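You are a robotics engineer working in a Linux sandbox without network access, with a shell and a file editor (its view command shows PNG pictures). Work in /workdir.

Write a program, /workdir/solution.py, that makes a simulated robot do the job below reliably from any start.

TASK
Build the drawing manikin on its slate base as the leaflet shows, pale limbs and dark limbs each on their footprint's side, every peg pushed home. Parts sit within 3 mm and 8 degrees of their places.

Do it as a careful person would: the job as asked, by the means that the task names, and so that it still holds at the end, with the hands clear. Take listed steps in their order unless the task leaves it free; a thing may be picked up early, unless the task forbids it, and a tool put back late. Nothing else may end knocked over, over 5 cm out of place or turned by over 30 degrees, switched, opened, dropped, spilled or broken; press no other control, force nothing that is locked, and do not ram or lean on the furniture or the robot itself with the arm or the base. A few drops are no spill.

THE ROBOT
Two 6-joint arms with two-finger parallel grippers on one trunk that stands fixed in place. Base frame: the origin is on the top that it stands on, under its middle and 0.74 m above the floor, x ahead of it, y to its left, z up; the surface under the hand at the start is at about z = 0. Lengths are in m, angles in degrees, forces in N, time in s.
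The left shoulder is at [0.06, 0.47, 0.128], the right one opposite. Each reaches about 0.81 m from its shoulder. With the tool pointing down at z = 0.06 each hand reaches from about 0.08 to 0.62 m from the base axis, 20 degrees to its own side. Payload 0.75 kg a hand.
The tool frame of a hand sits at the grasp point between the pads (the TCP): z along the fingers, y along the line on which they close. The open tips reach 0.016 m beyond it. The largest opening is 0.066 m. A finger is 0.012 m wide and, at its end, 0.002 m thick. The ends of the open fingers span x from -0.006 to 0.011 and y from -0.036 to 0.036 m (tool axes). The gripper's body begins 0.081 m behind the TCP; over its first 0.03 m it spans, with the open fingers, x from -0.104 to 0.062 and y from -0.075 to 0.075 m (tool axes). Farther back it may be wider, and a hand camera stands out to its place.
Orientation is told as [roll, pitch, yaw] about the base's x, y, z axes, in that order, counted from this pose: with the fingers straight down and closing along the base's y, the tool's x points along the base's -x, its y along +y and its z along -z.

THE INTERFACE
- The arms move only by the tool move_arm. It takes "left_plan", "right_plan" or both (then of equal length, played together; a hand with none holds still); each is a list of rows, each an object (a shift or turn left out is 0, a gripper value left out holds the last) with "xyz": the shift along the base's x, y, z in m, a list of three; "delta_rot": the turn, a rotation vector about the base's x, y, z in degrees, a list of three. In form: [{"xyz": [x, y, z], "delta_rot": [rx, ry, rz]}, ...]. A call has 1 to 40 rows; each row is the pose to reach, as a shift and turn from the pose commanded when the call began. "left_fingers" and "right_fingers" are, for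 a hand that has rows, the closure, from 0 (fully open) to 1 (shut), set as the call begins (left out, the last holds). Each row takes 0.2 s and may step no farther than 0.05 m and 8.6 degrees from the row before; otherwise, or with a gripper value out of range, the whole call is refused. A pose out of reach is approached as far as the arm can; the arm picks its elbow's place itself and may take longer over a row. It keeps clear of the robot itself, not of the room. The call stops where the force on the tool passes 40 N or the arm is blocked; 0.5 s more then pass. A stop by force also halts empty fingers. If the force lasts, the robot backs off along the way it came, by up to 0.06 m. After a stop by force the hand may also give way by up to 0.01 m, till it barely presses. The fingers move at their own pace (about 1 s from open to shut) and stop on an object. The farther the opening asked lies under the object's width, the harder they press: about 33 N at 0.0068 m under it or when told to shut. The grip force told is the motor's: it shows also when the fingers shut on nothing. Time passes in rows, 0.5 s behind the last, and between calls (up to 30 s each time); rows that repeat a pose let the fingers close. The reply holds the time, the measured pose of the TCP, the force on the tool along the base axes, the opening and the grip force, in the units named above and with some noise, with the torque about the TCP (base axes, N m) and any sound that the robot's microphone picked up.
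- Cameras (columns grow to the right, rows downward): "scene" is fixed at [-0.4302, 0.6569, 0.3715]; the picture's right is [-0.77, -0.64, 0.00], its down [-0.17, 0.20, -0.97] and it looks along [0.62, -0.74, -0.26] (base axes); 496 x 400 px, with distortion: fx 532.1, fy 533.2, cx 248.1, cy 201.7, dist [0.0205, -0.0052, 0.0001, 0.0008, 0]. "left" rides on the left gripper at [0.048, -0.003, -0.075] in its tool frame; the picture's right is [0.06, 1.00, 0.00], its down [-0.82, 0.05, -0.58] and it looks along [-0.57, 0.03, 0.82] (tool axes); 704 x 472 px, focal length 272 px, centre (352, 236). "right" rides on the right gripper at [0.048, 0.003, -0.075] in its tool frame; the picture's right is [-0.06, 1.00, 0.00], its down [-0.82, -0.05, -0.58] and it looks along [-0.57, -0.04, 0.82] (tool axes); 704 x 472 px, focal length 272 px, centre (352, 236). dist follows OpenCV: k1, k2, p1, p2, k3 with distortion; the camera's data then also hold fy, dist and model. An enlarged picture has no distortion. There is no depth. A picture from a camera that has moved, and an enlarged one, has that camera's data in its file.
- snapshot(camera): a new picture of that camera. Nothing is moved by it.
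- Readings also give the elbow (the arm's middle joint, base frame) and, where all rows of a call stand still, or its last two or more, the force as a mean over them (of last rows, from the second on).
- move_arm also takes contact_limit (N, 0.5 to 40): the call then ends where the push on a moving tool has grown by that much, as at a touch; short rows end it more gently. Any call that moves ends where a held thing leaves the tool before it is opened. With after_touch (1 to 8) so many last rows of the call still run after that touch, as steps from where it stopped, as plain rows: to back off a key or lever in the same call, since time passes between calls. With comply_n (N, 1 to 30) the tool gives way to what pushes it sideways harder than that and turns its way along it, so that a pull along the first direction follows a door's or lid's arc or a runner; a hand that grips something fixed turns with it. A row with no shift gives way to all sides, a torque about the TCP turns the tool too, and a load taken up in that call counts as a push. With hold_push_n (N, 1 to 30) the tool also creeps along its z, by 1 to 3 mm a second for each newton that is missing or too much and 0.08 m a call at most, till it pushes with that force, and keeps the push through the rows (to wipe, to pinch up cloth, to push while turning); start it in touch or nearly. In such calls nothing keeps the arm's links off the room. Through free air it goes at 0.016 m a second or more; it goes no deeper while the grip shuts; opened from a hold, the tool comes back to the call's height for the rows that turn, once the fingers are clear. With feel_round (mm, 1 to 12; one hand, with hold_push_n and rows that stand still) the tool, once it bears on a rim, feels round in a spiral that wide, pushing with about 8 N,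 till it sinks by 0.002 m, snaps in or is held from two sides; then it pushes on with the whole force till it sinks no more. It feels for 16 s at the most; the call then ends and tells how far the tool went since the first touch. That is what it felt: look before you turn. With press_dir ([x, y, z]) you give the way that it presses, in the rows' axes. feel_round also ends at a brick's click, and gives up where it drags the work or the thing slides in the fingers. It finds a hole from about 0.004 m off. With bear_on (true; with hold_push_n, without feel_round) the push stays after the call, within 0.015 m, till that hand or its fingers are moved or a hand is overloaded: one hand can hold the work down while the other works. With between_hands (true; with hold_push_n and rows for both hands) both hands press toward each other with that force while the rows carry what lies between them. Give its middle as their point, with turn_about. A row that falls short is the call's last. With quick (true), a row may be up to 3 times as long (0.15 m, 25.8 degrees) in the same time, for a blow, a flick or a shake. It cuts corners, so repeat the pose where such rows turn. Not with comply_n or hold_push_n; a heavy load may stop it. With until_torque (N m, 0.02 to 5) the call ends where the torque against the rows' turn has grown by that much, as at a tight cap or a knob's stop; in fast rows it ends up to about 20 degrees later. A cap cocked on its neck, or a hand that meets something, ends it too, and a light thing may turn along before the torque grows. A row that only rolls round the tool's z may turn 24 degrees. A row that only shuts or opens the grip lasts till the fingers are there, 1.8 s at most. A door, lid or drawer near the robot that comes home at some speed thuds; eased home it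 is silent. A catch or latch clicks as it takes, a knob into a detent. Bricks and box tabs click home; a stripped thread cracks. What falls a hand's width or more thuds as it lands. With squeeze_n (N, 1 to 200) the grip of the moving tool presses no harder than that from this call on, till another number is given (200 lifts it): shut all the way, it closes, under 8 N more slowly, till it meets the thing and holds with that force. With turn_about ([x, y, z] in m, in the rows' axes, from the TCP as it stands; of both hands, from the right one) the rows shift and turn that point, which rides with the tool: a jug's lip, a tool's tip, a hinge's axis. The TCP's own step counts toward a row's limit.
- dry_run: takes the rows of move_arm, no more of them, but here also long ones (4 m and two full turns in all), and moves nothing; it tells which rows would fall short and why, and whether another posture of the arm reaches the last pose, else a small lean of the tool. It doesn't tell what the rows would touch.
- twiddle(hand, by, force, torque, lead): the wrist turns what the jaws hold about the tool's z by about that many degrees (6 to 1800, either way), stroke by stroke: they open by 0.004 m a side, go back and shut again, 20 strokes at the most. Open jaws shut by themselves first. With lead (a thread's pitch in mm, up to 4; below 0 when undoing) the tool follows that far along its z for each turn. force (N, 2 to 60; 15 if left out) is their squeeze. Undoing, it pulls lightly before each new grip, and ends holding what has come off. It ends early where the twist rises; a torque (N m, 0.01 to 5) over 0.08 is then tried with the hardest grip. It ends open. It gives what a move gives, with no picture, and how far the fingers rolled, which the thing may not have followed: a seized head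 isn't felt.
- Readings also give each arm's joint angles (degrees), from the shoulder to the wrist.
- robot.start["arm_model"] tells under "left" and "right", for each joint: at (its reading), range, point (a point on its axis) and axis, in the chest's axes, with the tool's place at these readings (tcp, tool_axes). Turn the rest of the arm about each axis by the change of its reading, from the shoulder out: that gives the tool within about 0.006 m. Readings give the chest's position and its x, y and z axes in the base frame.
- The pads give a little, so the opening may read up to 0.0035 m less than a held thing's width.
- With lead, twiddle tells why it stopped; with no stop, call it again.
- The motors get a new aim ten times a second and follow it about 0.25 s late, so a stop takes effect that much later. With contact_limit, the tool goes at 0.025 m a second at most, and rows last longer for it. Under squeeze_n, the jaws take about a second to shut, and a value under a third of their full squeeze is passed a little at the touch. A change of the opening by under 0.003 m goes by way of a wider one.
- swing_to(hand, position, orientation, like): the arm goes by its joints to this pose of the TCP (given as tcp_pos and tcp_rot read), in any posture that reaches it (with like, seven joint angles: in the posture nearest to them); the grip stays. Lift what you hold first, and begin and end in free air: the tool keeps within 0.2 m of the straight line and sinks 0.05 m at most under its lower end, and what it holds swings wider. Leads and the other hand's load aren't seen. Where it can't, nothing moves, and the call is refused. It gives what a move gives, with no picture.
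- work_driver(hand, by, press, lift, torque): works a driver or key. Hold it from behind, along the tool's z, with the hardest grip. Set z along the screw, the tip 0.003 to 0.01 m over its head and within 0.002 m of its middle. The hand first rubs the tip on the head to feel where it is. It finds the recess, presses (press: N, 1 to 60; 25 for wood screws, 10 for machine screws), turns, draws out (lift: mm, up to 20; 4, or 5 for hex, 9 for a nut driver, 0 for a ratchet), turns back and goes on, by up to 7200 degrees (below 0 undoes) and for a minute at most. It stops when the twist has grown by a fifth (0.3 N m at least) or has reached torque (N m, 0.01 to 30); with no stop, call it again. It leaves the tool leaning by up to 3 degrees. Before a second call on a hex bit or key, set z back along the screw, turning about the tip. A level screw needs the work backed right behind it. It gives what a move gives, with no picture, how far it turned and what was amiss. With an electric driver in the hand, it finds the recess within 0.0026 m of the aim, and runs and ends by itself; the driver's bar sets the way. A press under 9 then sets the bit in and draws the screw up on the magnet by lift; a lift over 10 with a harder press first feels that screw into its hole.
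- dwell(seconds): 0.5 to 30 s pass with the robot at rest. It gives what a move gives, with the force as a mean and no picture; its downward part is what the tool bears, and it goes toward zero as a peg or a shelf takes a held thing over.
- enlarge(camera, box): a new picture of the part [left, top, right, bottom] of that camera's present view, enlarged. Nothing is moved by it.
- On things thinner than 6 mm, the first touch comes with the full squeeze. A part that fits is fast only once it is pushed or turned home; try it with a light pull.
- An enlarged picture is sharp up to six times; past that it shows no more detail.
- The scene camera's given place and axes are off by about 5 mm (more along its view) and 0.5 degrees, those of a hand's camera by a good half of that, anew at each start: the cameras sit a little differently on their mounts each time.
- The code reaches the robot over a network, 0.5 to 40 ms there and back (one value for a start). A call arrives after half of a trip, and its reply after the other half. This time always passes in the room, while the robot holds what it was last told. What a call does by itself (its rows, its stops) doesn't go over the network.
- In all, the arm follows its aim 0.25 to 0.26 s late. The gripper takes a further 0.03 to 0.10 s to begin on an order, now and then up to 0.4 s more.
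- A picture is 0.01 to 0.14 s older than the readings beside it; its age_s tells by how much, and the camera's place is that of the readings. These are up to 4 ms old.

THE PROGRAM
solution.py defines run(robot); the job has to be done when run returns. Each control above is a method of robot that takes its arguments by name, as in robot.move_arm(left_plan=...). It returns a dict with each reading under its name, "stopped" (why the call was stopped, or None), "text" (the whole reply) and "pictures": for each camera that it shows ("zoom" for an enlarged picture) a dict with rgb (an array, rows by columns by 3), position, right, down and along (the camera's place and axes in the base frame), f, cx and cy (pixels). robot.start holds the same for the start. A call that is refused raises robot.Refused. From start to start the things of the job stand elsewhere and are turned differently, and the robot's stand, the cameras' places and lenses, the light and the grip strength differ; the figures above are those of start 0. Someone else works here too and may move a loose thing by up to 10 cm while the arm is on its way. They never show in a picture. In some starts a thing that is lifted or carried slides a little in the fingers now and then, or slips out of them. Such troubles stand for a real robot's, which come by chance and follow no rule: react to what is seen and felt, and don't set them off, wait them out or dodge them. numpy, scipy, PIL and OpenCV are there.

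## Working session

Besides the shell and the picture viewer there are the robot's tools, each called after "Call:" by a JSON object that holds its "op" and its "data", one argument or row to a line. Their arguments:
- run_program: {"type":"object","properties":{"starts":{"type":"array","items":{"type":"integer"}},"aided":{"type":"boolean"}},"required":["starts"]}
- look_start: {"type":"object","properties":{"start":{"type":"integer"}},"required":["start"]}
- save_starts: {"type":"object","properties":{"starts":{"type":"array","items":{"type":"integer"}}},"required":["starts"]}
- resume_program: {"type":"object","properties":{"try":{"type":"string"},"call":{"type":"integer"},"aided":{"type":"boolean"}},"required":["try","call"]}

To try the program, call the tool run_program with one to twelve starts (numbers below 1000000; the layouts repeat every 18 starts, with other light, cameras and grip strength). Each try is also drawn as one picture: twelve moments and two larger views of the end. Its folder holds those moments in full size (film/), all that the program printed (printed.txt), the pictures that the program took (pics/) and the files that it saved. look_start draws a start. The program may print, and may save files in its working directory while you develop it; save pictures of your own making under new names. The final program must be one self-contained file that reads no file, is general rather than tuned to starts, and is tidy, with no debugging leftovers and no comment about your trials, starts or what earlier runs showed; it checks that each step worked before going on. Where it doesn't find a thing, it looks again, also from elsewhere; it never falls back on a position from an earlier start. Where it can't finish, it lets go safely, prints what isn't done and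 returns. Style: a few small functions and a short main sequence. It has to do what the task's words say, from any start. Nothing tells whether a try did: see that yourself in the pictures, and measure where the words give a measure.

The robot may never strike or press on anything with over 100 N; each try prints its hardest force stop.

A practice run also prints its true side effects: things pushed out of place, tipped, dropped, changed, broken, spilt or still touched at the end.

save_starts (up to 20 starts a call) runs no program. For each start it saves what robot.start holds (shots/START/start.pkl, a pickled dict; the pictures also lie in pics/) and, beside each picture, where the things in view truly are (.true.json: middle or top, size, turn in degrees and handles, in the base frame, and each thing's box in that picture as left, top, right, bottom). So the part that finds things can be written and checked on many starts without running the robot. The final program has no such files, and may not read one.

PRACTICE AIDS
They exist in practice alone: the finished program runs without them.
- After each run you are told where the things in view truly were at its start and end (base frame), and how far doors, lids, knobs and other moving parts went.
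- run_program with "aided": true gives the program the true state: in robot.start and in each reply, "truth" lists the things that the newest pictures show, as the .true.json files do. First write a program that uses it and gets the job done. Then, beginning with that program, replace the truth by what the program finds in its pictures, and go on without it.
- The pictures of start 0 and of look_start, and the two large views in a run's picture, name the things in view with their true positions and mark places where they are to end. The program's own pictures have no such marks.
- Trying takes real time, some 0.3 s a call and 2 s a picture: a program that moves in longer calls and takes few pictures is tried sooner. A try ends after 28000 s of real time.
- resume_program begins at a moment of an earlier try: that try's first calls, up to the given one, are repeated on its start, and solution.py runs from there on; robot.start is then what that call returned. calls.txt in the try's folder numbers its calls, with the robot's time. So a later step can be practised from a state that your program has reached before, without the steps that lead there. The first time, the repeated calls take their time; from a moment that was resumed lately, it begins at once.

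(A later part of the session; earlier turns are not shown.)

```bash
cd /workdir; for f in src/4*.py src/5*.py src/6*.py; do echo "#### $f"; cat $f; done
```

```text
#### src/40_arm.py
# ---------------------------------------------------------------- an arm and its camera

OPEN = 66 * MM
STIFFNESS = np.array([170.0, 170.0, 150.0, 80.0, 80.0, 40.0])  # of the joints, N m per radian
SLACK = np.array([0.1, 0.06, 0.06, 0.15, 0.15, 0.2]) * DEG  # smaller moves are not urged fully
WIDE_BOX = [132, 0, 572, 295]  # the part of a hand's picture that the fingers leave mostly free


def read_pose(reply, side):
    rotation = Rotation.from_euler("xyz", reply[side + "_tcp_rot"], degrees=True).as_matrix()
    return pose(rotation, reply[side + "_tcp_pos"]) @ turn(y=np.pi)


def camera_pose(picture):
    axes = np.stack([picture["right"], picture["down"], picture["along"]], 1)
    return pose(Rotation.from_matrix(axes).as_matrix(), picture["position"])


def straight(start, end, step=25 * MM, angle=6 * DEG):
    """Poses along a straight line, without its start."""
    six = change(start, end)
    count = int(max(np.linalg.norm(six[:3]) / step, np.linalg.norm(six[3:]) / angle)) + 1
    return [changed(start, six * (i + 1) / count) for i in range(count)]


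def trailing(q, way):
    """By how much joints at these angles stay behind their aim, by the way that they move."""
    out = wrist_radius(q)
    sag = np.array([0, 0.19 - 2.76 * out, -0.5, 0, -0.05, 0])
    friction = np.array([0.17, 1.79 * out, 0.41, 0.22, 0.22, 0.2])
    return (sag + way * friction) * DEG


def zoom_box(lens, points, margin):
    """A box of the picture's own shape that holds these points of the camera's frame."""
    pixels = np.clip(lens.pixels(np.maximum(points, [-9, -9, 10 * MM])), 0, lens.size)
    share = np.clip(((np.ptp(pixels, axis=0) + 2 * margin) / lens.size).max(), 1 / 6, 0.95)
    half = share * lens.size / 2
    middle = np.clip((pixels.min(0) + pixels.max(0)) / 2, half, lens.size - half)
    return [int(round(edge)) for edge in (*(middle - half), *(middle + half))]


class Arm:
    """Moves in true poses: it allows for the offsets of its joints and for how they trail."""

    def __init__(self, robot, side):
        self.robot, self.side = robot, side
        self.offset = self.urge = np.zeros(6)
        self.snapped = self.adrift = False
        self.white = None
        self.note(robot.start)
        self.command = self.goal = self.pose
        self.lens = View(robot.start["pictures"][side])
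        self.told_mount = inverse(self.pose) @ camera_pose(robot.start["pictures"][side])
        self.mount = self.told_mount

    def note(self, reply):
        self.joints = joints_for(self.side, read_pose(reply, self.side))
        self.width = reply[self.side + "_width"]
        self.snapped |= "snap" in str(reply.get("heard"))
        self.holds = reply[self.side + "_grip_force"] > 8 and self.width > 2.5 * MM
        self.reply = reply #dbg

    @property
    def pose(self):
        return forward(self.side, self.joints + self.offset)

    def aims(self, goals, lead=0):
        """The poses to command so that the hand passes through the goals."""
        behind, commands = self.joints, []
        for goal in goals:
            q = joints_for(self.side, goal) - self.offset
            behind = np.clip(behind, q - SLACK, q + SLACK)
            commands.append(forward(self.side, q + trailing(q, (q - behind) / SLACK) + lead))
        return commands

    def swing(self, goal):
        """Goes through free air; afterwards the commanded pose is known for certain."""
        command, = self.aims([goal])
        angles = Rotation.from_matrix((command @ turn(y=np.pi))[:3, :3]).as_euler("xyz", True)
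        posture = np.insert(np.degrees(joints_for(self.side, command)), 2, 0)
        self.note(self.robot.swing_to(hand=self.side, position=command[:3, 3].tolist(),
                                      orientation=angles.tolist(), like=posture.tolist()))
        self.command, self.goal, self.adrift = command, goal, False

    def plan(self, commands):
        rows, turned = [], np.zeros(3)
        for command in commands:
            step, short_way = np.split(change(self.command, command), 2)
            long_way = short_way * (1 - 2 * np.pi / max(np.linalg.norm(short_way), 1e-9))
            turned = min(short_way, long_way, key=lambda way: np.linalg.norm(way - turned))
            rows.append({"xyz": step.tolist(), "delta_rot": np.degrees(turned).tolist()})
        return {self.side + "_plan": rows}

    def reaches(self, goals):
        """Whether the arm can pass through these poses without meeting the robot itself."""
        postures = [joints_for(self.side, goal) - self.offset for goal in goals]
        way_there = np.linspace(self.joints, postures[0], 12)[1:-1]
        reply = self.robot.dry_run(**self.plan([forward(self.side, q + trailing(q, 0))
                                                for q in (*way_there, *postures)]))
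        short = re.findall(r"row (\d+)", str(reply.get(f"{self.side} hand would fall short")))
        return all(int(row) <= len(way_there) for row in short)

    def send(self, commands, opening=None):
        fingers = {} if opening is None else {
            self.side + "_fingers": float(np.clip(1 - opening / OPEN, 0, 1))}
        commands = [row for start, end in zip([self.command] + commands, commands)
                    for row in straight(start, end, 48 * MM, 8.3 * DEG)]
        for first in range(0, len(commands), 40):
            batch = commands[first:first + 40]
            reply = self.robot.move_arm(**self.plan(batch), **fingers)
            self.note(reply)
            self.command = batch[-1]
            if reply["stopped"] or "out of reach" in reply["text"]:
                self.adrift = True
            if reply["stopped"]:
                self.command, self.goal = read_pose(reply, self.side), self.pose
                raise Trouble(reply["stopped"])

    def play(self, goals, opening=None, lead=0):
        """Passes through these poses, one a row; the lead is added to the joints' aims."""
        self.send(self.aims(goals, lead), opening)
        self.goal = goals[-1]

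    def go(self, *goals, step=20 * MM, opening=None):
        legs = zip((self.goal,) + goals, goals)
        path = [p for start, end in legs for p in straight(start, end, step)]
        self.play(path + path[-1:], opening)
        self.urge = np.zeros(6)

    def grip(self, opening):
        self.send([self.command] * 6, opening)

    def relax(self):
        """Stops pressing on whatever the hand touches."""
        self.play([self.pose] * 2)

    def settle(self, tolerance=1.1 * MM):
        """Urges the joints on till the hand is at its goal."""
        for _ in range(6):
            if distance(self.goal, self.pose) < tolerance:
                return
            behind = joints_for(self.side, self.goal) - self.offset - self.joints
            self.urge = np.clip(self.urge + behind / 2, -0.7 * DEG, 0.7 * DEG)
            self.play([self.goal], lead=self.urge)
        if distance(self.goal, self.pose) > 3.5 * MM:
            raise Trouble(f"the {self.side} hand does not get to its place")

    def look(self, points=None, margin=20, box=WIDE_BOX):
        """A picture from the hand, enlarged round these points of the room if there are any."""
        if points is not None:
            box = zoom_box(self.lens, apply(inverse(self.pose @ self.mount), points), margin)
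        picture = self.robot.enlarge(camera=self.side, box=box)["pictures"]["zoom"]
        fingers = (finger_pieces(self.width), inverse(self.mount))
        return View(picture, self.pose @ self.mount, [fingers], self.white)


#### src/50_calibration.py
# ---------------------------------------------------------------- calibration

WORK_SPOT = np.array([0.17, 0.0, 0.02])  # where the hands look first: between the arms, ahead
# Views of the base: turn away from the arm's plane and tilt in degrees, and distance.
CALIBRATION_VIEWS = [(0, -5, 0.24), (55, 15, 0.27), (0, 35, 0.28), (-55, 15, 0.27), (0, 28, 0.38)]


def bearing(side, point):
    return np.arctan2(*(point - shoulder(side))[1::-1])


def vantage(side, point, swerve=0.0, tilt=0.0, away=0.3):
    """A pose of the tool in which its camera has a point in plain view."""
    ahead = away * np.array([-np.sin(12 * DEG), 0, np.cos(12 * DEG)]) + [0.048, 0, -0.075]
    return tool_pose(point, bearing(side, point) + swerve, tilt) @ shift(*-ahead)


def rest_pose(side):
    return tool_pose((0.2, 0.33 * SIDES[side], 0.25), -45 * DEG * SIDES[side], 0)


def calibrate_mount(arm):
    """Finds how the camera sits on the hand, from the outlines of the fingers."""
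    views = []
    for opening in (20 * MM, OPEN):
        arm.grip(opening)
        views.append(arm.look(box=[18, 0, 686, 448]))

    def scene(six):
        return [(view, [(view.riders[0][0], inverse(arm.told_mount @ nudge(six)))])
                for view in views]

    six = fit(scene, np.multiply((3, 3, 3, 0.4, 0.4, 0.4), MM_DEG), reach=24)
    dbg('mount',six*U6,support(scene(six), [0]))
    if support(scene(six), [0]) < 0.5:
        raise Trouble(f"the {arm.side} camera does not show the fingers")
    arm.mount, arm.white = arm.told_mount @ nudge(six), white_of(views[-1])


def sight_base(arm, point, away=0.33, swerve=0.0, tilt=0.0):
    """Looks for the base round a point: the joints' readings and its pose in the tool's frame."""
    arm.goal = arm.pose
    arm.go(vantage(arm.side, point, swerve, tilt, away), step=30 * MM)
    base = see_base(arm.look())
    return None if base is None else (arm, arm.joints, inverse(arm.pose) @ base)


def solve_offsets(arms, sightings):
    """Sets the joints' offsets with which all sightings show one level base; gives that base."""
    def seen(arm, joints, base):
        return forward(arm.side, joints + arm.offset) @ base

    def misses(values):
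        for arm, offset in zip(arms, values[3:].reshape(-1, 6)):
            arm.offset = offset
        base = shift(*values[:2]) @ turn(z=values[2])
        errors = [change(base, seen(*sighting)) / MM_DEG for sighting in sightings]
        return np.append(np.divide(errors, (1.5, 1.5, 1.5, 0.5, 0.5, 0.3)), values[3:] / (2.5 * DEG))

    last = seen(*sightings[-1])
    start = np.r_[last[:2, 3], yaw_of(last), np.ravel([arm.offset for arm in arms])]
    values = least_squares(misses, start, loss="soft_l1").x
    dbg('offsets',values[:2]*1000,values[2:]/DEG,np.abs(misses(values)[:-12]).max())
    if np.abs(misses(values)).max() > 5:
        raise Trouble("the views of the base do not agree")
    return shift(*values[:2]) @ turn(z=values[2])


def calibrate(arms):
    """Measures the errors of both cameras and arms on the bare base; gives the base's pose."""
    sightings = []
    for arm in arms:
        arm.offset = np.zeros(6)
        arm.swing(rest_pose(arm.side))
    for arm in arms:
        calibrate_mount(arm)
        places = [WORK_SPOT + (x, y * SIDES[arm.side], 0)
                  for x, y in ((0, 0.05), (0, -0.04), (0, 0.14), (0.08, 0.05), (-0.07, 0.05))]
        sighting = next(filter(None, (sight_base(arm, place) for place in places)), None)
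        if sighting is None:
            raise Trouble("the base is not in sight")
        sightings.append(sighting)
        base = solve_offsets(arms, sightings)
        for swerve, tilt, away in CALIBRATION_VIEWS:
            sighting = sight_base(arm, base[:3, 3], away, swerve * DEG, tilt * DEG)
            if sighting is not None:
                sightings.append(sighting)
                base = solve_offsets(arms, sightings)
        arm.go(rest_pose(arm.side), step=30 * MM)
        if sum(sighting[0] is arm for sighting in sightings) < 5:
            raise Trouble("the base showed in too few views")
    return base


#### src/60_planning.py
# ---------------------------------------------------------------- keeping clear

def box(x, y, z):
    return MM * np.array([(a, b, c) for a in x for b in y for c in z], float)


def post(x, y, radius, height, lean=0.0):
    levels = np.arange(0, height + 1, 20)
    return loft(levels, radius, x=x + lean * levels, y=y, section=ROUND[::2])


GRIPPER_BODY = [box((-108, 64), (-76, 76), (-125, -81)), box((28, 70), (-24, 24), (-95, -64)),
                box((-45, 45), (-45, 45), (-240, -125))]
# The robot's own pole and shoulders, and the slope beyond which the leaflet may stand.
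FIXTURES = np.vstack([post(0, 0, 52, 80), post(0, 0, 28, 500, -0.2),
                      post(60, 470, 98, 40), post(60, 470, 65, 160),
                      post(60, -470, 98, 40), post(60, -470, 65, 160),
                      [(0.325 + 0.55 * z, y, z) for z in np.arange(0, 0.25, 0.03)
                       for y in np.arange(-0.33, 0.3, 0.03)]])
OVER_PARTS = 0.118  # things are carried above this height


def scatter(pieces):
    """Points on and in the pieces of a shape, to stand for it as an obstacle."""
    random, points = np.random.default_rng(0), []
    for cloud, _ in pieces:
        count = int(np.ptp(cloud, axis=0).sum() / (2 * MM))
        ends = cloud[random.integers(len(cloud), size=(2, count))]
        points += [ends[0], ends[0] + random.random((count, 1)) * (ends[1] - ends[0])]
    return np.vstack(points)


class Solid:
    """Convex pieces that ride on the tool, each wrapped in a few planes."""

    NORMALS = np.array([n / np.linalg.norm(n) for n in box(*[(-1, 0, 1)] * 3) if n.any()])

    def __init__(self, clouds):
        self.corners = np.vstack(clouds)
        self.pieces = []
        for cloud in clouds:
            normals = self.NORMALS
            if len(cloud) < 8:
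                normals = np.vstack([normals, ConvexHull(cloud).equations[:, :3]])
            self.pieces.append((normals.T, (cloud @ normals.T).max(0)))

    def clearance(self, tool, points, far=30 * MM):
        local = apply(inverse(tool), points)
        local = local[((local > self.corners.min(0) - far) & (local < self.corners.max(0) + far)).all(1)]
        return min((local @ normals - bounds).max(1).min(initial=far)
                   for normals, bounds in self.pieces)

    def lowest(self, tool):
        return (self.corners @ tool[2, :3]).min() + tool[2, 3]


def hand_solid(opening, load=()):
    return Solid(GRIPPER_BODY + [cloud for cloud, _ in finger_pieces(opening)] + list(load))


def strain(q):
    """How awkward a posture is; infinite if it is beyond the arm."""
    room = np.minimum(q - JOINT_RANGE[0], JOINT_RANGE[1] - q) / DEG
    if room.min() < 0 or wrist_radius(q) < 0.06:
        return np.inf
    tight = np.append(1 - room / 20, 2 - wrist_radius(q) / 0.06)
    return 3 * (np.maximum(tight, 0) ** 2).sum() + (q[3] / (40 * DEG)) ** 2 + (q[5] / (120 * DEG)) ** 2


def joint_path(side, postures):
    """Poses of the tool, a row apart, as the joints pass evenly through some postures."""
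    for a, b in zip(postures, postures[1:]):
        rates = np.array([jacobian(side, q) @ (b - a) for q in (a, (a + b) / 2, b)])
        count = int((np.linalg.norm(rates.reshape(3, 2, 3), axis=2) / (30 * MM, 7 * DEG)).max()) + 1
        yield from (forward(side, q) for q in np.linspace(a, b, count + 1)[1:])


def route(side, start, goal, solid, obstacles):
    """A path through free air, as direct as can be found."""
    margin = min(22 * MM, *(solid.clearance(end, obstacles) - 2 * MM for end in (start, goal)))
    floor = min(OVER_PARTS, solid.lowest(start), solid.lowest(goal)) - 4 * MM
    a, b = joints_for(side, start), joints_for(side, goal)
    random = np.random.default_rng(0)
    for spread in np.linspace(0, 0.8, 400):
        vias = np.linspace(a, b, 4)[1:3] + spread * random.normal(size=(2, 6)) * (1, 1, 1, 0, 0.5, 0)
        if all(strain(q) < np.inf for q in vias) and all(
                solid.lowest(tool) > floor and solid.clearance(tool, obstacles) > margin
                for tool in joint_path(side, [a, *vias, b])):
            dbg('route',spread,margin*1000,floor*1000)
            return list(joint_path(side, [a, *vias, b]))
    raise Trouble(f"the {side} arm finds no free way")


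def pass_cost(side, tools, solid, obstacles, roomy=18 * MM):
    """How awkward and how tight it is to pass through some poses."""
    cost = max(strain(joints_for(side, tool)) for tool in tools)
    if cost == np.inf:
        return cost
    path = [tools[0]] + [p for a, b in zip(tools, tools[1:]) for p in straight(a, b)]
    clearance = min(solid.clearance(tool, obstacles, roomy) for tool in path)
    return np.inf if clearance < roomy - 15 * MM else cost + 6 * (1 - clearance / roomy) ** 2


def cheapest_first(options):
    """From pairs of a cost and an option, the options that can be had at all."""
    return [option for cost, option in sorted(options, key=lambda pair: pair[0]) if cost < np.inf]


# ---------------------------------------------------------------- choosing a grip

ACROSS_Y = [turn(z=angle) for angle in (0, np.pi)]
ACROSS_X = [turn(z=angle) for angle in (np.pi / 2, -np.pi / 2)]
ROUND_Z = [turn(z=angle * DEG) for angle in range(0, 360, 10)]
ROUND_X = [turn(x=angle * DEG) @ way for angle in range(0, 360, 5) for way in ACROSS_Y]
# Where each kind can be held: the point (x, z), its width there and how far the finger tips pass
# the point, all in mm, and the ways in which they can close. Parts are fitted by their first hold.
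HOLDS = {"foot": [(0, 20.5, 17, 4.5, ROUND_Z)],
         "shin": [(0, 43, 22, 10, ROUND_Z)],
         "thigh": [(0, 45, 27.5, 10, ROUND_Z)],
         "pelvis": [(0, 14, 35.5, 7, ACROSS_Y), (0, 41, 31, 6, ROUND_Z)],
         "chest": [(0, 36, 38, 8, ACROSS_Y), (0, 49, 56.5, 6, ACROSS_X), (0, 68, 6, 4, ROUND_Z)],
         "neck": [(0, 10, 18, 4, ROUND_Z), (0, 25, 6, 3, ROUND_Z)],
         "head": [(0, 28, 32, 8, ROUND_Z)],
         "upper arm": [(0, 9.5, 24, 4.5, ACROSS_Y), (25, 9, 18, 3, ROUND_X)],
         "forearm": [(0, 16, 17.5, 8, ROUND_Z), (0, 28, 16, 4, ROUND_Z)],
         "hand": [(0, 16, 13, 5, ACROSS_Y), (0, 30, 20.5, 3, ACROSS_X)]}
LEAST_BITE = 2.5
FINGER_TIP = MM * np.array([3.5, 0, 16.3])


class Grip:
    """A way to hold a part: which arm, and how the part then sits in its tool's frame."""

    def __init__(self, arm, part, hold, way, tilt, bite, seating=np.eye(4)):
        x, z, width = MM * np.array(hold[:3])
        self.arm, self.part, self.seating = arm, part, seating
        self.pinch = shift(*FINGER_TIP) @ shift(z=-bite * MM)
        self.held = self.pinch @ inverse(shift(x, 0, z) @ way @ turn(y=np.pi - tilt))
        self.width, self.opening = width, min(OPEN, width + (9 if bite < 4 else 16) * MM)

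    def load(self):
        return [apply(self.held, cloud) for cloud in self.part.coarse]

    def closed_on(self, frame):
        """Notes how a part that was in this pose sits between the shut fingers."""
        point = apply(inverse(self.held), self.pinch[:3, 3])
        held = inverse(self.arm.pose) @ frame
        self.held = shift(y=-apply(held, point)[1]) @ held

    def taking(self, lies=None):
        """The tool's poses at the loose part, just off its pin, and over all other parts."""
        lies = self.part.pose if lies is None else lies
        at = lies @ inverse(self.held)
        lean = np.clip(np.pi - lean_of(at) - 15 * DEG, 0, 40 * DEG)
        outward = -at[:2, 2] / max(np.linalg.norm(at[:2, 2]), 1e-6)
        rise = max(OVER_PARTS - 16 * MM - apply(lies, self.part.cloud)[:, 2].min(), 0.02)
        off = shift(z=16 * MM) @ at
        return at, off, shift(*outward * np.tan(lean) * rise, rise) @ off

    def placing(self, seat):
        """The tool's poses with the part home, just over its peg, and standing off."""
        at = seat @ self.seating @ inverse(self.held)
        over = shift(z=self.part.peg_length + 10 * MM) @ at
        return at, over, shift(z=15 * MM) @ over @ shift(0, 25 * MM * SIDES[self.arm.side], -25 * MM)


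def fitting_grips(arm, part, seat, obstacles):
    """For each way and tilt in which a part can be held at its seat: the cost, both, and its turn."""
    hold = HOLDS[part.kind][0]
    beside_seat = obstacles[np.linalg.norm(obstacles - seat[:3, 3], axis=1) > 35 * MM]
    liked = (10 if part.kind == "foot" else 28) * DEG
    hand = hand_solid(Grip(arm, part, hold, np.eye(4), 0, hold[3]).opening)
    for way, tilt in product(hold[4][:1 if part.round else None], np.arange(0, 75, 5) * DEG):
        grips = [Grip(arm, part, hold, way, tilt, hold[3], twist) for twist in part.alike()]
        costs = [pass_cost(arm.side, grip.placing(seat), hand, beside_seat) for grip in grips]
        if min(costs) < np.inf:
            cost = 2 * min(costs) + ((tilt - liked) / (15 * DEG)) ** 2
            yield cost, way, tilt, grips[np.argmin(costs)].seating


def grips_for(arm, part, lies, seat, obstacles):
    """The grips with which an arm can both take a standing part and fit it, the easiest first."""
    hold, options = HOLDS[part.kind][0], []
    for cost, way, tilt, seating in fitting_grips(arm, part, seat, obstacles):
        for bite in (hold[3], LEAST_BITE):
            grips = [Grip(arm, part, hold, twist @ way, tilt, bite, seating @ twist.T)
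                     for twist in part.alike()]
            hand, laden = (hand_solid(grips[0].opening, load) for load in ((), grips[0].load()))
            for grip in grips if hand.lowest(grips[0].taking(lies)[0]) > lies[2, 3] + MM else ():
                about_face = not part.round and grip.seating[0, 0] < 0
                options.append((cost + pass_cost(arm.side, grip.taking(lies), laden, obstacles)
                                + 5 * about_face + 8 * (bite < hold[3]), grip))
    dbg('costs',np.sort([c for c,g in options])[:4])
    return cheapest_first(options)


def resting(grip, frame):
    """The held part, turned from this pose as far upright as the hand allows, at height zero."""
    hand = hand_solid(grip.opening)
    upward = Rotation.align_vectors([0, 0, 1], frame[:3, 2])[0].as_rotvec()
    for share in np.linspace(1, 0, 25):
        turned = turn(*share * upward) @ pose(frame[:3, :3])
        sole = apply(turned, grip.part.cloud)[:, 2].min()
        lowest = hand.lowest(turned @ inverse(grip.held)) - MM
        if lowest > sole - (0 if share == 1 else 5 * MM):
            break
    return shift(z=-min(sole, lowest)) @ turned


def righting_grips(arm, part, obstacles):
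    """The grips for a part that lies any way; those that stand it up best come first."""
    ground, options = apply(part.pose, part.cloud)[:, 2].min(), []
    own = apply(part.pose, np.vstack([part.cloud, scatter(part.pieces)]))
    for hold, bite in ((hold, bite) for hold in HOLDS[part.kind] for bite in {hold[3], 4.5, LEAST_BITE}):
        sample = Grip(arm, part, hold, np.eye(4), 0, bite)
        hands = [hand_solid(sample.opening), hand_solid(sample.width + 3 * MM)]
        for way, tilt in product(hold[4], np.arange(-30, 180, 4) * DEG):
            slant = abs((part.pose @ way)[2, 1])
            if slant > (0.6 if hold[4] is ROUND_X else 0.2):
                continue
            grip = Grip(arm, part, hold, way, tilt, bite)
            at = part.pose @ inverse(grip.held)
            if hands[0].lowest(at) > ground and all(hand.clearance(at, own) > 0 for hand in hands):
                cost = pass_cost(arm.side, grip.taking(), hands[0], obstacles)
                if cost < np.inf:
                    rest = resting(grip, part.pose)
                    cost += lean_of(rest) / (2 * DEG) + 8 * (rest @ inverse(grip.held))[2, 2]
                    options.append((cost + 10 * slant**2 + 10 / bite + 40 / hold[2], grip))
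    return cheapest_first(options)
```

```bash
cd /workdir; for f in src/7*.py src/8*.py ; do echo "#### $f"; cat $f; done
```

```text
#### src/70_bench.py
# ---------------------------------------------------------------- the figure so far

class Figure:
    """The base and the parts that are mounted on it, each with its play on its peg."""

    def __init__(self, parts, base, play=()):
        self.parts, self.base, self.play = parts, base, dict(play)

    def mounted(self):
        return [part for part in self.parts if part.mounted]

    def seat(self, part):
        """The pose in which a part sits squarely on its carrier."""
        if part.carrier is None:
            return self.base @ part.place
        return self.pose(part.carrier) @ inverse(part.carrier.place) @ part.place

    def pose(self, part):
        return self.seat(part) @ nudge(self.play[part]) if part in self.play else self.seat(part)

    def things(self):
        return [(BASE_PIECES, self.base)] + [(part.pieces, self.pose(part)) for part in self.mounted()]

    def sights(self, views):
        things = self.things()
        return [(view, view.bodies(things)) for view in views]

    def shows(self, views, part):
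        """How well the views bear out a mounted part, or the base if the part is None."""
        return support(self.sights(views), [([None] + self.mounted()).index(part)])

    def fitted(self, views, part, doubt=4.0, tipping=0.4):
        """The figure as the views show it, sought within some mm of doubt round a part's place."""
        spreads = {other: np.array(PLAY.get(other.kind, (0.2,) * 6)) for other in self.mounted()
                   if other.kind in PLAY or other is part}
        for other, spread in spreads.items():
            spread[2] = 2.5 if other is part else spread[2]
            spread[4] = tipping if other.kind == "pelvis" else spread[4]
        spread = np.ravel(np.array([(doubt,) * 3 + (0.3, 0.3, 0.5), *spreads.values()]) * MM_DEG)

        def varied(values):
            first, *others = np.pad(values, (0, len(spread) - len(values))).reshape(-1, 6)
            base = self.base @ part.place @ nudge(first) @ inverse(part.place)
            return Figure(self.parts, base, zip(spreads, others))

        def scene(values):
            return varied(values).sights(views)

        rough = fit(scene, spread[:12], reach=60, blurs=(4,))
        return varied(fit(scene, spread, np.pad(rough, (0, len(spread) - len(rough)))))

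    def refound(self, view):
        """The figure with its base where a wide view shows it, also if it was pushed aside."""
        pieces = [(apply(inverse(self.base) @ frame, cloud), tone)
                  for pieces, frame in self.things()[:5] for cloud, tone in pieces]
        steps = product(np.linspace(-0.1, 0.1, 7), np.linspace(-0.1, 0.1, 7), (0, -0.3, 0.3))
        for x, y, yaw in sorted(steps, key=lambda step: np.linalg.norm(step * np.array([1, 1, 0.2]))):
            guess = shift(x, y) @ levelled(self.base, 0) @ turn(z=yaw)
            base = fit_thing([view], pieces, guess, (12, 12, 2, 0.3, 0.3, 6), 40)[0]
            if Figure(self.parts, base).shows([view], None) > 0.55:
                return Figure(self.parts, base)
        raise Trouble("the base is not in sight")


# ---------------------------------------------------------------- what is where

# Points of an arm's own side to look at (x, y), each with the tool's tilt in degrees.
NEAR_VIEWS = [(0.08, 0.3, -20), (0.15, 0.15, -5), (0.16, 0.25, -5), (0.19, 0.32, -18)]
FAR_VIEWS = [(0.03, 0.14, -5), (0.12, 0.03, 20), (0.28, 0.04, 15), (0.3, 0.18, 0), (0.4, 0.32, 0),
             (0.28, 0.42, -10), (0.45, 0.52, 0), (0.22, 0.6, -10)]
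PINNED_KINDS = ("shin", "thigh", "neck", "head", "forearm", "hand")  # the mats have pins for them


class Bench:
    """The arms and what they have seen of the figure and the loose parts."""

    def __init__(self, robot):
        self.arms = [Arm(robot, side) for side in SIDES]
        self.parts = kit()
        self.figure = None
        self.grip = None  # of the hand that is at work

    def arms_for(self, frame):
        """Both arms, the nearer first."""
        return sorted(self.arms, key=lambda arm: -frame[1, 3] * SIDES[arm.side])

    def things(self, but=None):
        loose = [(part.pieces, part.pose) for part in self.parts if part.pose is not None]
        return [thing for thing in self.figure.things() + loose
                if but is None or thing[0] is not but.pieces]

    def obstacles(self, but=None):
        pins = [apply(part.first_pose, loft([0, 8], 3, section=SQUARE)) for part in self.parts
                if part.kind in PINNED_KINDS and part.first_pose is not None
                and (part.pose is None or part.apart(part.pose, part.first_pose) > 12 * MM)]
        return np.vstack([FIXTURES, *pins] + [apply(frame, scatter(pieces))
                                              for pieces, frame in self.things(but)])

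    def move(self, arm, goal, load=(), opening=None):
        path = route(arm.side, arm.goal, goal, hand_solid(OPEN, load), self.obstacles())
        arm.play(path + [goal], opening)

    def park(self, arm, load=()):
        if np.abs(change(arm.goal, rest_pose(arm.side))).max() > 0.01:
            self.move(arm, rest_pose(arm.side), load)
        if arm.adrift:
            arm.swing(rest_pose(arm.side))

    def travel(self, arm, goal, load=(), opening=None):
        """Takes a hand through free air to a pose, once the other hand is out of the way."""
        self.park(next(other for other in self.arms if other is not arm))
        if arm.adrift:
            self.park(arm, load)
        self.move(arm, goal, load, opening)

    def face(self, arm, point, away, swerves, tilt):
        """Takes a hand to where it sees a point, about from one of the wanted sides (degrees)."""
        hand, obstacles, options = hand_solid(OPEN), self.obstacles(), []
        for swerve, aside, lean in product(swerves, range(-45, 46, 15), range(-20, 41, 10)):
            tool = vantage(arm.side, point, (swerve + aside) * DEG, (tilt + lean) * DEG, away)
            if hand.lowest(tool) > OVER_PARTS:
                cost = pass_cost(arm.side, [tool], hand, obstacles, 45 * MM)
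                options.append((cost + (aside / 10) ** 2 + (lean / 10) ** 2, tool))
        for tool in cheapest_first(options)[:1]:
            self.travel(arm, tool, opening=OPEN)
            return True
        return False

    def survey(self, arm, places):
        """Looks over an arm's own side of the table, notes the parts that stand there, gives the views."""
        views = [arm.look() for x, y, tilt in places
                 if self.face(arm, np.array([x, y * SIDES[arm.side], 0.02]), 0.3, [0], tilt)]
        for part in self.parts:
            if places is NEAR_VIEWS and part.pose is not None and self.arms_for(part.pose)[0] is arm:
                part.pose = None
        for part in sorted(self.parts, key=lambda part: -part.volume):
            if part.pose is None and not part.mounted:
                blobs = [blob for view in views for blob in blobs_in(view, self.things())
                         if view.on_level(blob.centre, 0.03)[1] * SIDES[arm.side] > 0]
                frame, belief = see_part(views, blobs, part, [shift(z=MAT_TOP)],
                                         (4, 4, 3, 0.3, 0.3, 8), self.things())
                if frame is not None: dbg('seen',part.name,belief,chk(arm,part,frame))
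                if belief > 0.6:
                    part.note(frame)
        return views

    def examine(self, part, frame):
        """Looks closely, from several sides, at what may be a part, and notes how it lies."""
        arm = self.arms_for(frame)[0]
        around = apply(frame, part.middle) + box(*[(-45, 45)] * 2, (0,))
        views = [arm.look(around) for swerve, tilt in ((-70, 20), (0, -15), (70, 20))
                 if self.face(arm, around.mean(0), 0.24, [swerve], tilt)]
        frame, belief = see_fallen(views, part, self.things(but=part))
        if frame is not None: dbg('examined',part.name,belief,lean_of(frame)/DEG,chk(arm,part,frame))
        part.pose = None
        if belief > 0.65:
            part.note(frame)

    def search(self, part):
        """Looks for a part, standing or fallen, first on the mats and then all round."""
        side = self.figure.base @ part.place if part.first_pose is None else part.first_pose
        for places, arm in product((NEAR_VIEWS, FAR_VIEWS), self.arms_for(side)):
            views = self.survey(arm, places)
            frame, belief = see_fallen(views, part, self.things(but=part))
            if frame is not None: dbg('fallen',part.name,belief,lean_of(frame)/DEG,chk(arm,part,frame))
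            if belief > 0.45:
                self.examine(part, frame)
            if part.pose is not None:
                return
        raise Trouble(f"the {part.name} is nowhere to be seen")

    def free_spots(self, part):
        """Points of the mats, between the places where the parts first stood, the freest first."""
        obstacles, options = self.obstacles(but=part)[:, :2], []
        stood = [other.first_pose[:2, 3] for other in self.parts if other.first_pose is not None]
        for a, b in product(stood, stood):
            if a[1] * b[1] > 0:
                spot = (2 * a + b) / 3
                options.append((-np.linalg.norm(obstacles - spot, axis=1).min(), spot))
        spots = []
        for spot in cheapest_first(options):
            if all(np.linalg.norm(spot - other) > 25 * MM for other in spots):
                spots.append(spot)
        return spots


#### src/80_job.py
# ---------------------------------------------------------------- taking and putting down

def look_at_part(bench, arm, part, doubt):
    """Takes a close look at a loose part and notes its pose."""
    view, others = arm.look(apply(part.pose, part.cloud), 28), bench.things(but=part)
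    tipping = 0.2 if lean_of(part.pose) < 8 * DEG else 1.5
    spread = (doubt, doubt, 2.5, tipping, tipping, doubt)
    frame, share = fit_thing([view], part.pieces, part.pose, spread, 60, others)
    dbg('locate',change(part.pose,frame)*U6,share,agreement([view],part,frame,others),chk(arm,part,frame))
    if share * agreement([view], part, frame, others) < 0.3:
        part.pose = None
        raise Trouble(f"the {part.name} is not where it was")
    part.pose = frame


def within_reach(grip, lies):
    """Whether the robot's own body lets the hand get at a part in this pose."""
    if abs(grip.arm.width - grip.opening) > 2 * MM and not grip.arm.holds:
        grip.arm.grip(grip.opening)
    at, off, over = grip.taking(lies)
    return grip.arm.reaches([over, off, at, at @ shift(z=3 * MM)])


def take(bench, grip):
    """Picks a part up and lifts it clear of the others."""
    arm, part = grip.arm, grip.part
    dbg('grip',arm.side,180-lean_of(grip.held)/DEG,joints_for(arm.side,grip.taking()[0])/DEG,joints_for(arm.side,grip.placing(bench.figure.seat(part))[0])/DEG)
    bench.travel(arm, grip.taking()[2], opening=OPEN)
    look_at_part(bench, arm, part, 5)
    bench.grip = grip
    arm.go(grip.taking()[1], step=12 * MM, opening=grip.opening)
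    look_at_part(bench, arm, part, 2)
    lies, part.pose = part.pose, None
    arm.go(grip.taking(lies)[0], step=5 * MM)
    arm.settle()
    dbg('grasp err',change(arm.goal,arm.pose)*U6)
    arm.grip(0)
    dbg('width',arm.width*1000,grip.width*1000)
    if not (arm.holds and -5 * MM < arm.width - grip.width < 2 * MM):
        arm.grip(grip.opening)
        raise Trouble(f"the fingers did not close on the {part.name} as they should")
    grip.closed_on(lies)
    at, off, over = grip.taking(arm.pose @ grip.held)
    arm.play(straight(at, off, 4 * MM) + straight(off, over, 15 * MM))


def rests_for(bench, grip, frame):
    """Poses on the mats in which a part, now in this pose, can be put down with a grip."""
    arm, part = grip.arm, grip.part
    rest = resting(grip, frame)
    rest = shift(*-apply(rest, part.middle)[:2]) @ rest
    laden, obstacles = hand_solid(grip.opening, grip.load()), bench.obstacles(but=part)
    rests = [shift(*spot, MAT_TOP) @ turn(z=yaw * DEG) @ rest
             for spot, yaw in product(bench.free_spots(part), range(0, 360, 15))]
    return cheapest_first((pass_cost(arm.side, grip.taking(rest), laden, obstacles, 24 * MM), rest)
                          for rest in rests)


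def put_down(bench, grip, rest):
    """Sets the held part down gently, and takes the hand away."""
    arm = grip.arm
    at, off, over = grip.taking(rest)
    dbg('put',arm.side,lean_of(rest)/DEG,joints_for(arm.side,at)/DEG,rest[:3,3]*1000)
    bench.travel(arm, over, grip.load())
    arm.go(off, step=12 * MM)
    descend(grip, rest, -2 * MM, 1)
    arm.relax()
    arm.grip(grip.opening)
    arm.go(off, over, step=10 * MM)
    bench.grip, grip.part.pose = None, rest


def fitting_grip(bench, part, lies):
    """The best grip that takes a part from this pose to its peg, or None."""
    if lean_of(lies) > 8 * DEG:
        return None
    grips = (grip for arm in bench.arms_for(lies)
             for grip in grips_for(arm, part, lies, bench.figure.seat(part), bench.obstacles(but=part)))
    return next((grip for grip in grips if within_reach(grip, lies)), None)


def stand_up(bench, part):
    """Sets a part that has fallen, or stands awkwardly, on a free spot of a mat."""
    for arm in bench.arms_for(part.pose):
        for grip in righting_grips(arm, part, bench.obstacles(but=part))[:12]:
            for rest in rests_for(bench, grip, part.pose)[:12] if within_reach(grip, part.pose) else ():
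                if within_reach(grip, rest) and (lean_of(rest) > 8 * DEG
                                                 or fitting_grip(bench, part, rest)):
                    take(bench, grip)
                    put_down(bench, grip, rest)
                    bench.examine(part, rest)
                    return
    part.pose = None
    raise Trouble(f"no grip reaches the {part.name}")


def fetch(bench, part):
    """Finds a part and takes it up so that it can be fitted; gives the grip."""
    for _ in range(4):
        if part.pose is None:
            bench.search(part)
        grip = fitting_grip(bench, part, part.pose)
        if grip is not None:
            take(bench, grip)
            return grip
        stand_up(bench, part)
    raise Trouble(f"the {part.name} does not stay standing")


# ---------------------------------------------------------------- setting a part on its peg

def look_at_seat(bench, grip, earlier=(), doubt=4.0, tipping=0.4):
    """Notes how the figure stands and how the part sits in the hand; gives the view."""
    arm, part = grip.arm, grip.part
    lower = apply(arm.pose @ grip.held, part.cloud[part.cloud[:, 2] < 45 * MM])
    view = arm.look(np.vstack([lower, apply(bench.figure.seat(part), loft([-35, 0], 18))]))
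    view.riders.append((part.pieces, inverse(arm.mount) @ grip.held))
    figure = bench.figure.fitted([*earlier, view], part, doubt, tipping)
    dbg('figure',change(bench.figure.seat(part),figure.seat(part))*U6,figure.shows([*earlier, view], part.carrier),plays(figure))
    if figure.shows([*earlier, view], part.carrier) < 0.45:
        raise Trouble(f"the peg for the {part.name} is not where it was")
    bench.figure = figure
    view.riders.pop()
    for spread in ((1.2, 0.4, 1.2, 1.2, 1.5, 1.2), (5, 1, 5, 6, 15, 8)):
        frame, share = fit_thing([view], part.pieces, arm.pose @ grip.held, spread, int(20 * spread[0]),
                                 figure.things(), arm.pose @ grip.pinch)
        dbg('held',change(np.eye(4),inverse(grip.pinch)@inverse(arm.pose)@frame@inverse(grip.held)@grip.pinch)*U6,share)
        if share > 0.55:
            grip.held = inverse(arm.pose) @ frame
            view.riders.append((part.pieces, inverse(arm.mount) @ grip.held))
            return view
    raise Trouble(f"the {part.name} does not show in the hand")


def descend(grip, seat, floor, most, steer=True):
    """Lowers the part to a height over its seat, pushing with so many N at most; true if it got there."""
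    arm, push, waited = grip.arm, 0.0, 0
    arm.snapped = False
    height = change(seat, arm.pose @ grip.held)[2]
    while height > floor and waited < 3 and not arm.snapped:
        moves = jacobian(arm.side, arm.joints + arm.offset, grip.held)
        drop = np.clip(abs(height - grip.part.peg_length) / 2, 1.5 * MM, 3.5 * MM)
        arm.play([shift(z=max(height - drop, floor - MM)) @ seat @ inverse(grip.held)],
                 lead=arm.urge - push * moves[2] / STIFFNESS)
        miss = change(seat, arm.pose @ grip.held)
        dbg('down',miss*U6,push,arm.reply[arm.side+'_contact_force'],trunk())
        if height - miss[2] < 0.5 * MM:
            push, waited = min(push + 0.5 + most / 10, most), waited + (push >= most)
        elif height - miss[2] > drop + MM:
            push /= 2
        height = miss[2]
        if steer:
            arm.urge = arm.urge - 0.4 * np.linalg.solve(moves, miss * (1, 1, 0, 1, 1, 1))
    grip.part.snapped |= arm.snapped
    return height <= floor or arm.snapped


def peg_is_in(bench, grip):
    """An arm of the figure gives way under a part that has missed its peg: the trunk tips."""
    if grip.part.kind not in ("forearm", "hand"):
        return True
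    before = bench.figure
    look_at_seat(bench, grip, doubt=0.5, tipping=2.5)
    sunk, bench.figure = -change(before.seat(grip.part), bench.figure.seat(grip.part))[2], before
    height = change(before.seat(grip.part), grip.arm.pose @ grip.held)[2]
    dbg('sunk',sunk*1000,height*1000,trunk())
    return sunk < (grip.part.peg_length - height) / 2


def set_on_peg(bench, grip):
    """Carries a part to the figure and lowers it till the peg is in its socket."""
    arm, part = grip.arm, grip.part
    bench.figure = Figure(bench.parts, levelled(bench.figure.base, 0))
    bench.travel(arm, grip.placing(bench.figure.seat(part))[2], grip.load())
    outward = np.sign(part.place[0, 3] or -SIDES[arm.side])
    for aside in np.array([0, 0.8, -0.8, 0, 1.4, -1.4]) + 0.3 * (part.kind in ("forearm", "hand")):
        view = look_at_seat(bench, grip)
        arm.go(grip.placing(bench.figure.seat(part))[1], step=10 * MM)
        look_at_seat(bench, grip, [view])
        seat = bench.figure.seat(part) @ shift(outward * aside * MM)
        arrived = descend(grip, seat @ grip.seating, part.peg_length - 3.7 * MM,
                          2 if part.kind in PLAY else 4)
        if arrived and peg_is_in(bench, grip):
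            part.mounted = True
            return
        dbg('MISSED',final(arm,part))
        lifted = shift(z=grip.placing(seat)[1][2, 3] - arm.pose[2, 3]) @ arm.pose
        arm.play(straight(arm.pose, lifted, 3 * MM))
        arm.go(grip.placing(seat)[2], step=10 * MM)
    raise Trouble(f"the {part.name} does not find its peg")


def push_home(bench, grip):
    """Pushes a part that is on its peg all the way down; an arm of the figure is drawn straight."""
    part, seat = grip.part, bench.figure.seat(grip.part)
    if part.kind not in PLAY:
        if not part.snapped:
            descend(grip, seat @ grip.seating, -4 * MM, 14, steer=False)
    else:
        place = bench.figure.base @ part.place
        x, y, z = apply(inverse(place), seat[:3, 3])
        seat = place @ shift(x, y - np.clip(y, -2 * MM, 2 * MM), z)
        floor = 0.6 * MM if part.kind in ("forearm", "hand") else -0.7 * MM
        descend(grip, seat @ grip.seating, floor, 1.5, steer=part.kind != "pelvis")
    grip.arm.relax()


def let_go(bench, grip):
    """Opens the fingers and backs away into free air."""
    arm = grip.arm
    arm.grip(grip.opening)
    back = shift(z=10 * MM) @ arm.pose @ shift(z=-60 * MM)
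    arm.go(back, shift(z=max(20 * MM, OVER_PARTS + 20 * MM - back[2, 3])) @ back, step=12 * MM)
    bench.grip = None


# ---------------------------------------------------------------- checking and mending

def look_at_figure(bench, part):
    """Looks aslant at the base and at a part's place, and notes how the figure stands."""
    base = levelled(bench.figure.base, 0)
    place = base @ part.place
    for arm in bench.arms_for(base @ shift(20 * part.place[0, 3])):
        along = np.degrees(yaw_of(base) - bearing(arm.side, place[:3, 3]))
        swerves = (along + 90) % 180 - 90 + np.array([-40, 40])
        if bench.face(arm, (base + place)[:3, 3] / 2, 0.26 + 0.42 * place[2, 3], swerves, 30):
            bench.figure = bench.figure.refound(arm.look())
            top = apply(bench.figure.seat(part), np.vstack([part.cloud, loft([-35], 18)]))
            views = [arm.look(np.vstack([top, apply(bench.figure.base, BASE_PIECES[0][0])]), 8),
                     arm.look(top, 8)]
            bench.figure = bench.figure.fitted(views, part, 3, 1)
            return views
    raise Trouble("neither hand gets a view of the figure")


def misfit(bench, part):
    """How far a mounted part is seen to be from its place, as a share of what the task allows."""
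    views = look_at_figure(bench, part)
    off = inverse(bench.figure.base @ part.place) @ bench.figure.pose(part)
    dbg('check',change(shift(*part.middle),off@shift(*part.middle))*U6,bench.figure.shows(views,None),bench.figure.shows(views,part),final(None,part),plays(bench.figure))
    if bench.figure.shows(views, part) < 0.35:
        for other in bench.parts:
            if other.rests_on(part):
                other.mounted = other.snapped = other.home = False
        raise Trouble(f"the {part.name} has come off")
    angle = lean_of(off) if part.round else np.linalg.norm(change(np.eye(4), off)[3:])
    return max(np.linalg.norm(apply(off, part.middle) - part.middle) / (3 * MM), angle / (8 * DEG))


def reseat(bench, part):
    """Takes hold of a mounted part again, turns it to its place and pushes it home."""
    hold, options = HOLDS[part.kind][0], []
    for arm in bench.arms:
        options += [(cost, Grip(arm, part, hold, way, tilt, hold[3], seating)) for cost, way, tilt, seating
                    in fitting_grips(arm, part, bench.figure.pose(part), bench.obstacles(but=part))]
    if not options:
        raise Trouble(f"no grip reaches the mounted {part.name}")
    grip = cheapest_first(options)[0]
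    arm, back = grip.arm, shift(z=-55 * MM)
    bench.travel(arm, grip.placing(bench.figure.pose(part))[0] @ back, opening=OPEN)
    view = arm.look(apply(bench.figure.pose(part), np.vstack([part.cloud, loft([-35], 18)])))
    seen = bench.figure.fitted([view], part, 3, 1)
    bench.figure.base = shift(*change(bench.figure.pose(part), seen.pose(part))[:3]) @ bench.figure.base
    at = grip.placing(bench.figure.pose(part))[0]
    bench.grip = grip
    arm.go(at @ back, at, step=8 * MM, opening=grip.opening)
    arm.settle(0.8 * MM)
    arm.grip(0)
    grip.closed_on(bench.figure.pose(part) @ grip.seating)
    goal = grip.placing(bench.figure.base @ part.place)[0]
    arm.go(shift(z=max(arm.pose[2, 3] - goal[2, 3], 0)) @ goal)
    arm.settle(0.8 * MM)
    push_home(bench, grip)
    let_go(bench, grip)


def build_on(bench, part):
    """Mounts a part unless it is on its peg already, and makes sure that it is home."""
    if not part.mounted:
        grip = fetch(bench, part)
        set_on_peg(bench, grip)
        push_home(bench, grip)
        let_go(bench, grip)
    for allowed in (0.6, 0.6, 0.8, 1.0):
        fast = part.snapped or part.kind in PLAY or allowed > 0.6
        if misfit(bench, part) < allowed and fast:
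            part.home = True
            return
        dbg('RESEAT')
        reseat(bench, part)
    raise Trouble(f"the {part.name} does not stay in its place")


def recover(bench, part):
    """After a trouble: frees the hand that was at work and looks where the figure is."""
    grip = bench.grip
    if grip is not None and grip.arm.holds and not grip.part.mounted:
        grip.arm.go(shift(z=25 * MM) @ grip.arm.pose, step=5 * MM)
        rests = rests_for(bench, grip, grip.arm.pose @ grip.held)
        rest = next((rest for rest in rests if within_reach(grip, rest)), None)
        if rest is None:
            raise Trouble(f"there is no room to put the {grip.part.name} down")
        put_down(bench, grip, rest)
        bench.examine(grip.part, rest)
    elif grip is not None:
        let_go(bench, grip)
    if part.carrier is None:
        look_at_figure(bench, part)
    else:
        part.carrier.home = False


def run(robot):
    bench = Bench(robot)
    if bench.figure is None:
        bench.figure = Figure(bench.parts, calibrate(bench.arms))
        for arm in bench.arms[::-1]:
            bench.survey(arm, NEAR_VIEWS)
    troubles = 0
    while troubles < 6 and not all(part.home for part in bench.parts):
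        part = next(part for part in bench.parts if not part.home)
        dbg('=====',part.name,keep(bench))
        try:
            build_on(bench, part)
        except Trouble as trouble:
            print(trouble)
            dbg('TROUBLE',trouble)
            troubles += 1
            recover(bench, part)
    for part in bench.parts[9:10]+bench.parts[-2:]:
        if part.home: misfit(bench, part)
    for arm in bench.arms:
        bench.park(arm)
    dbg('END',ending(robot,bench))
```

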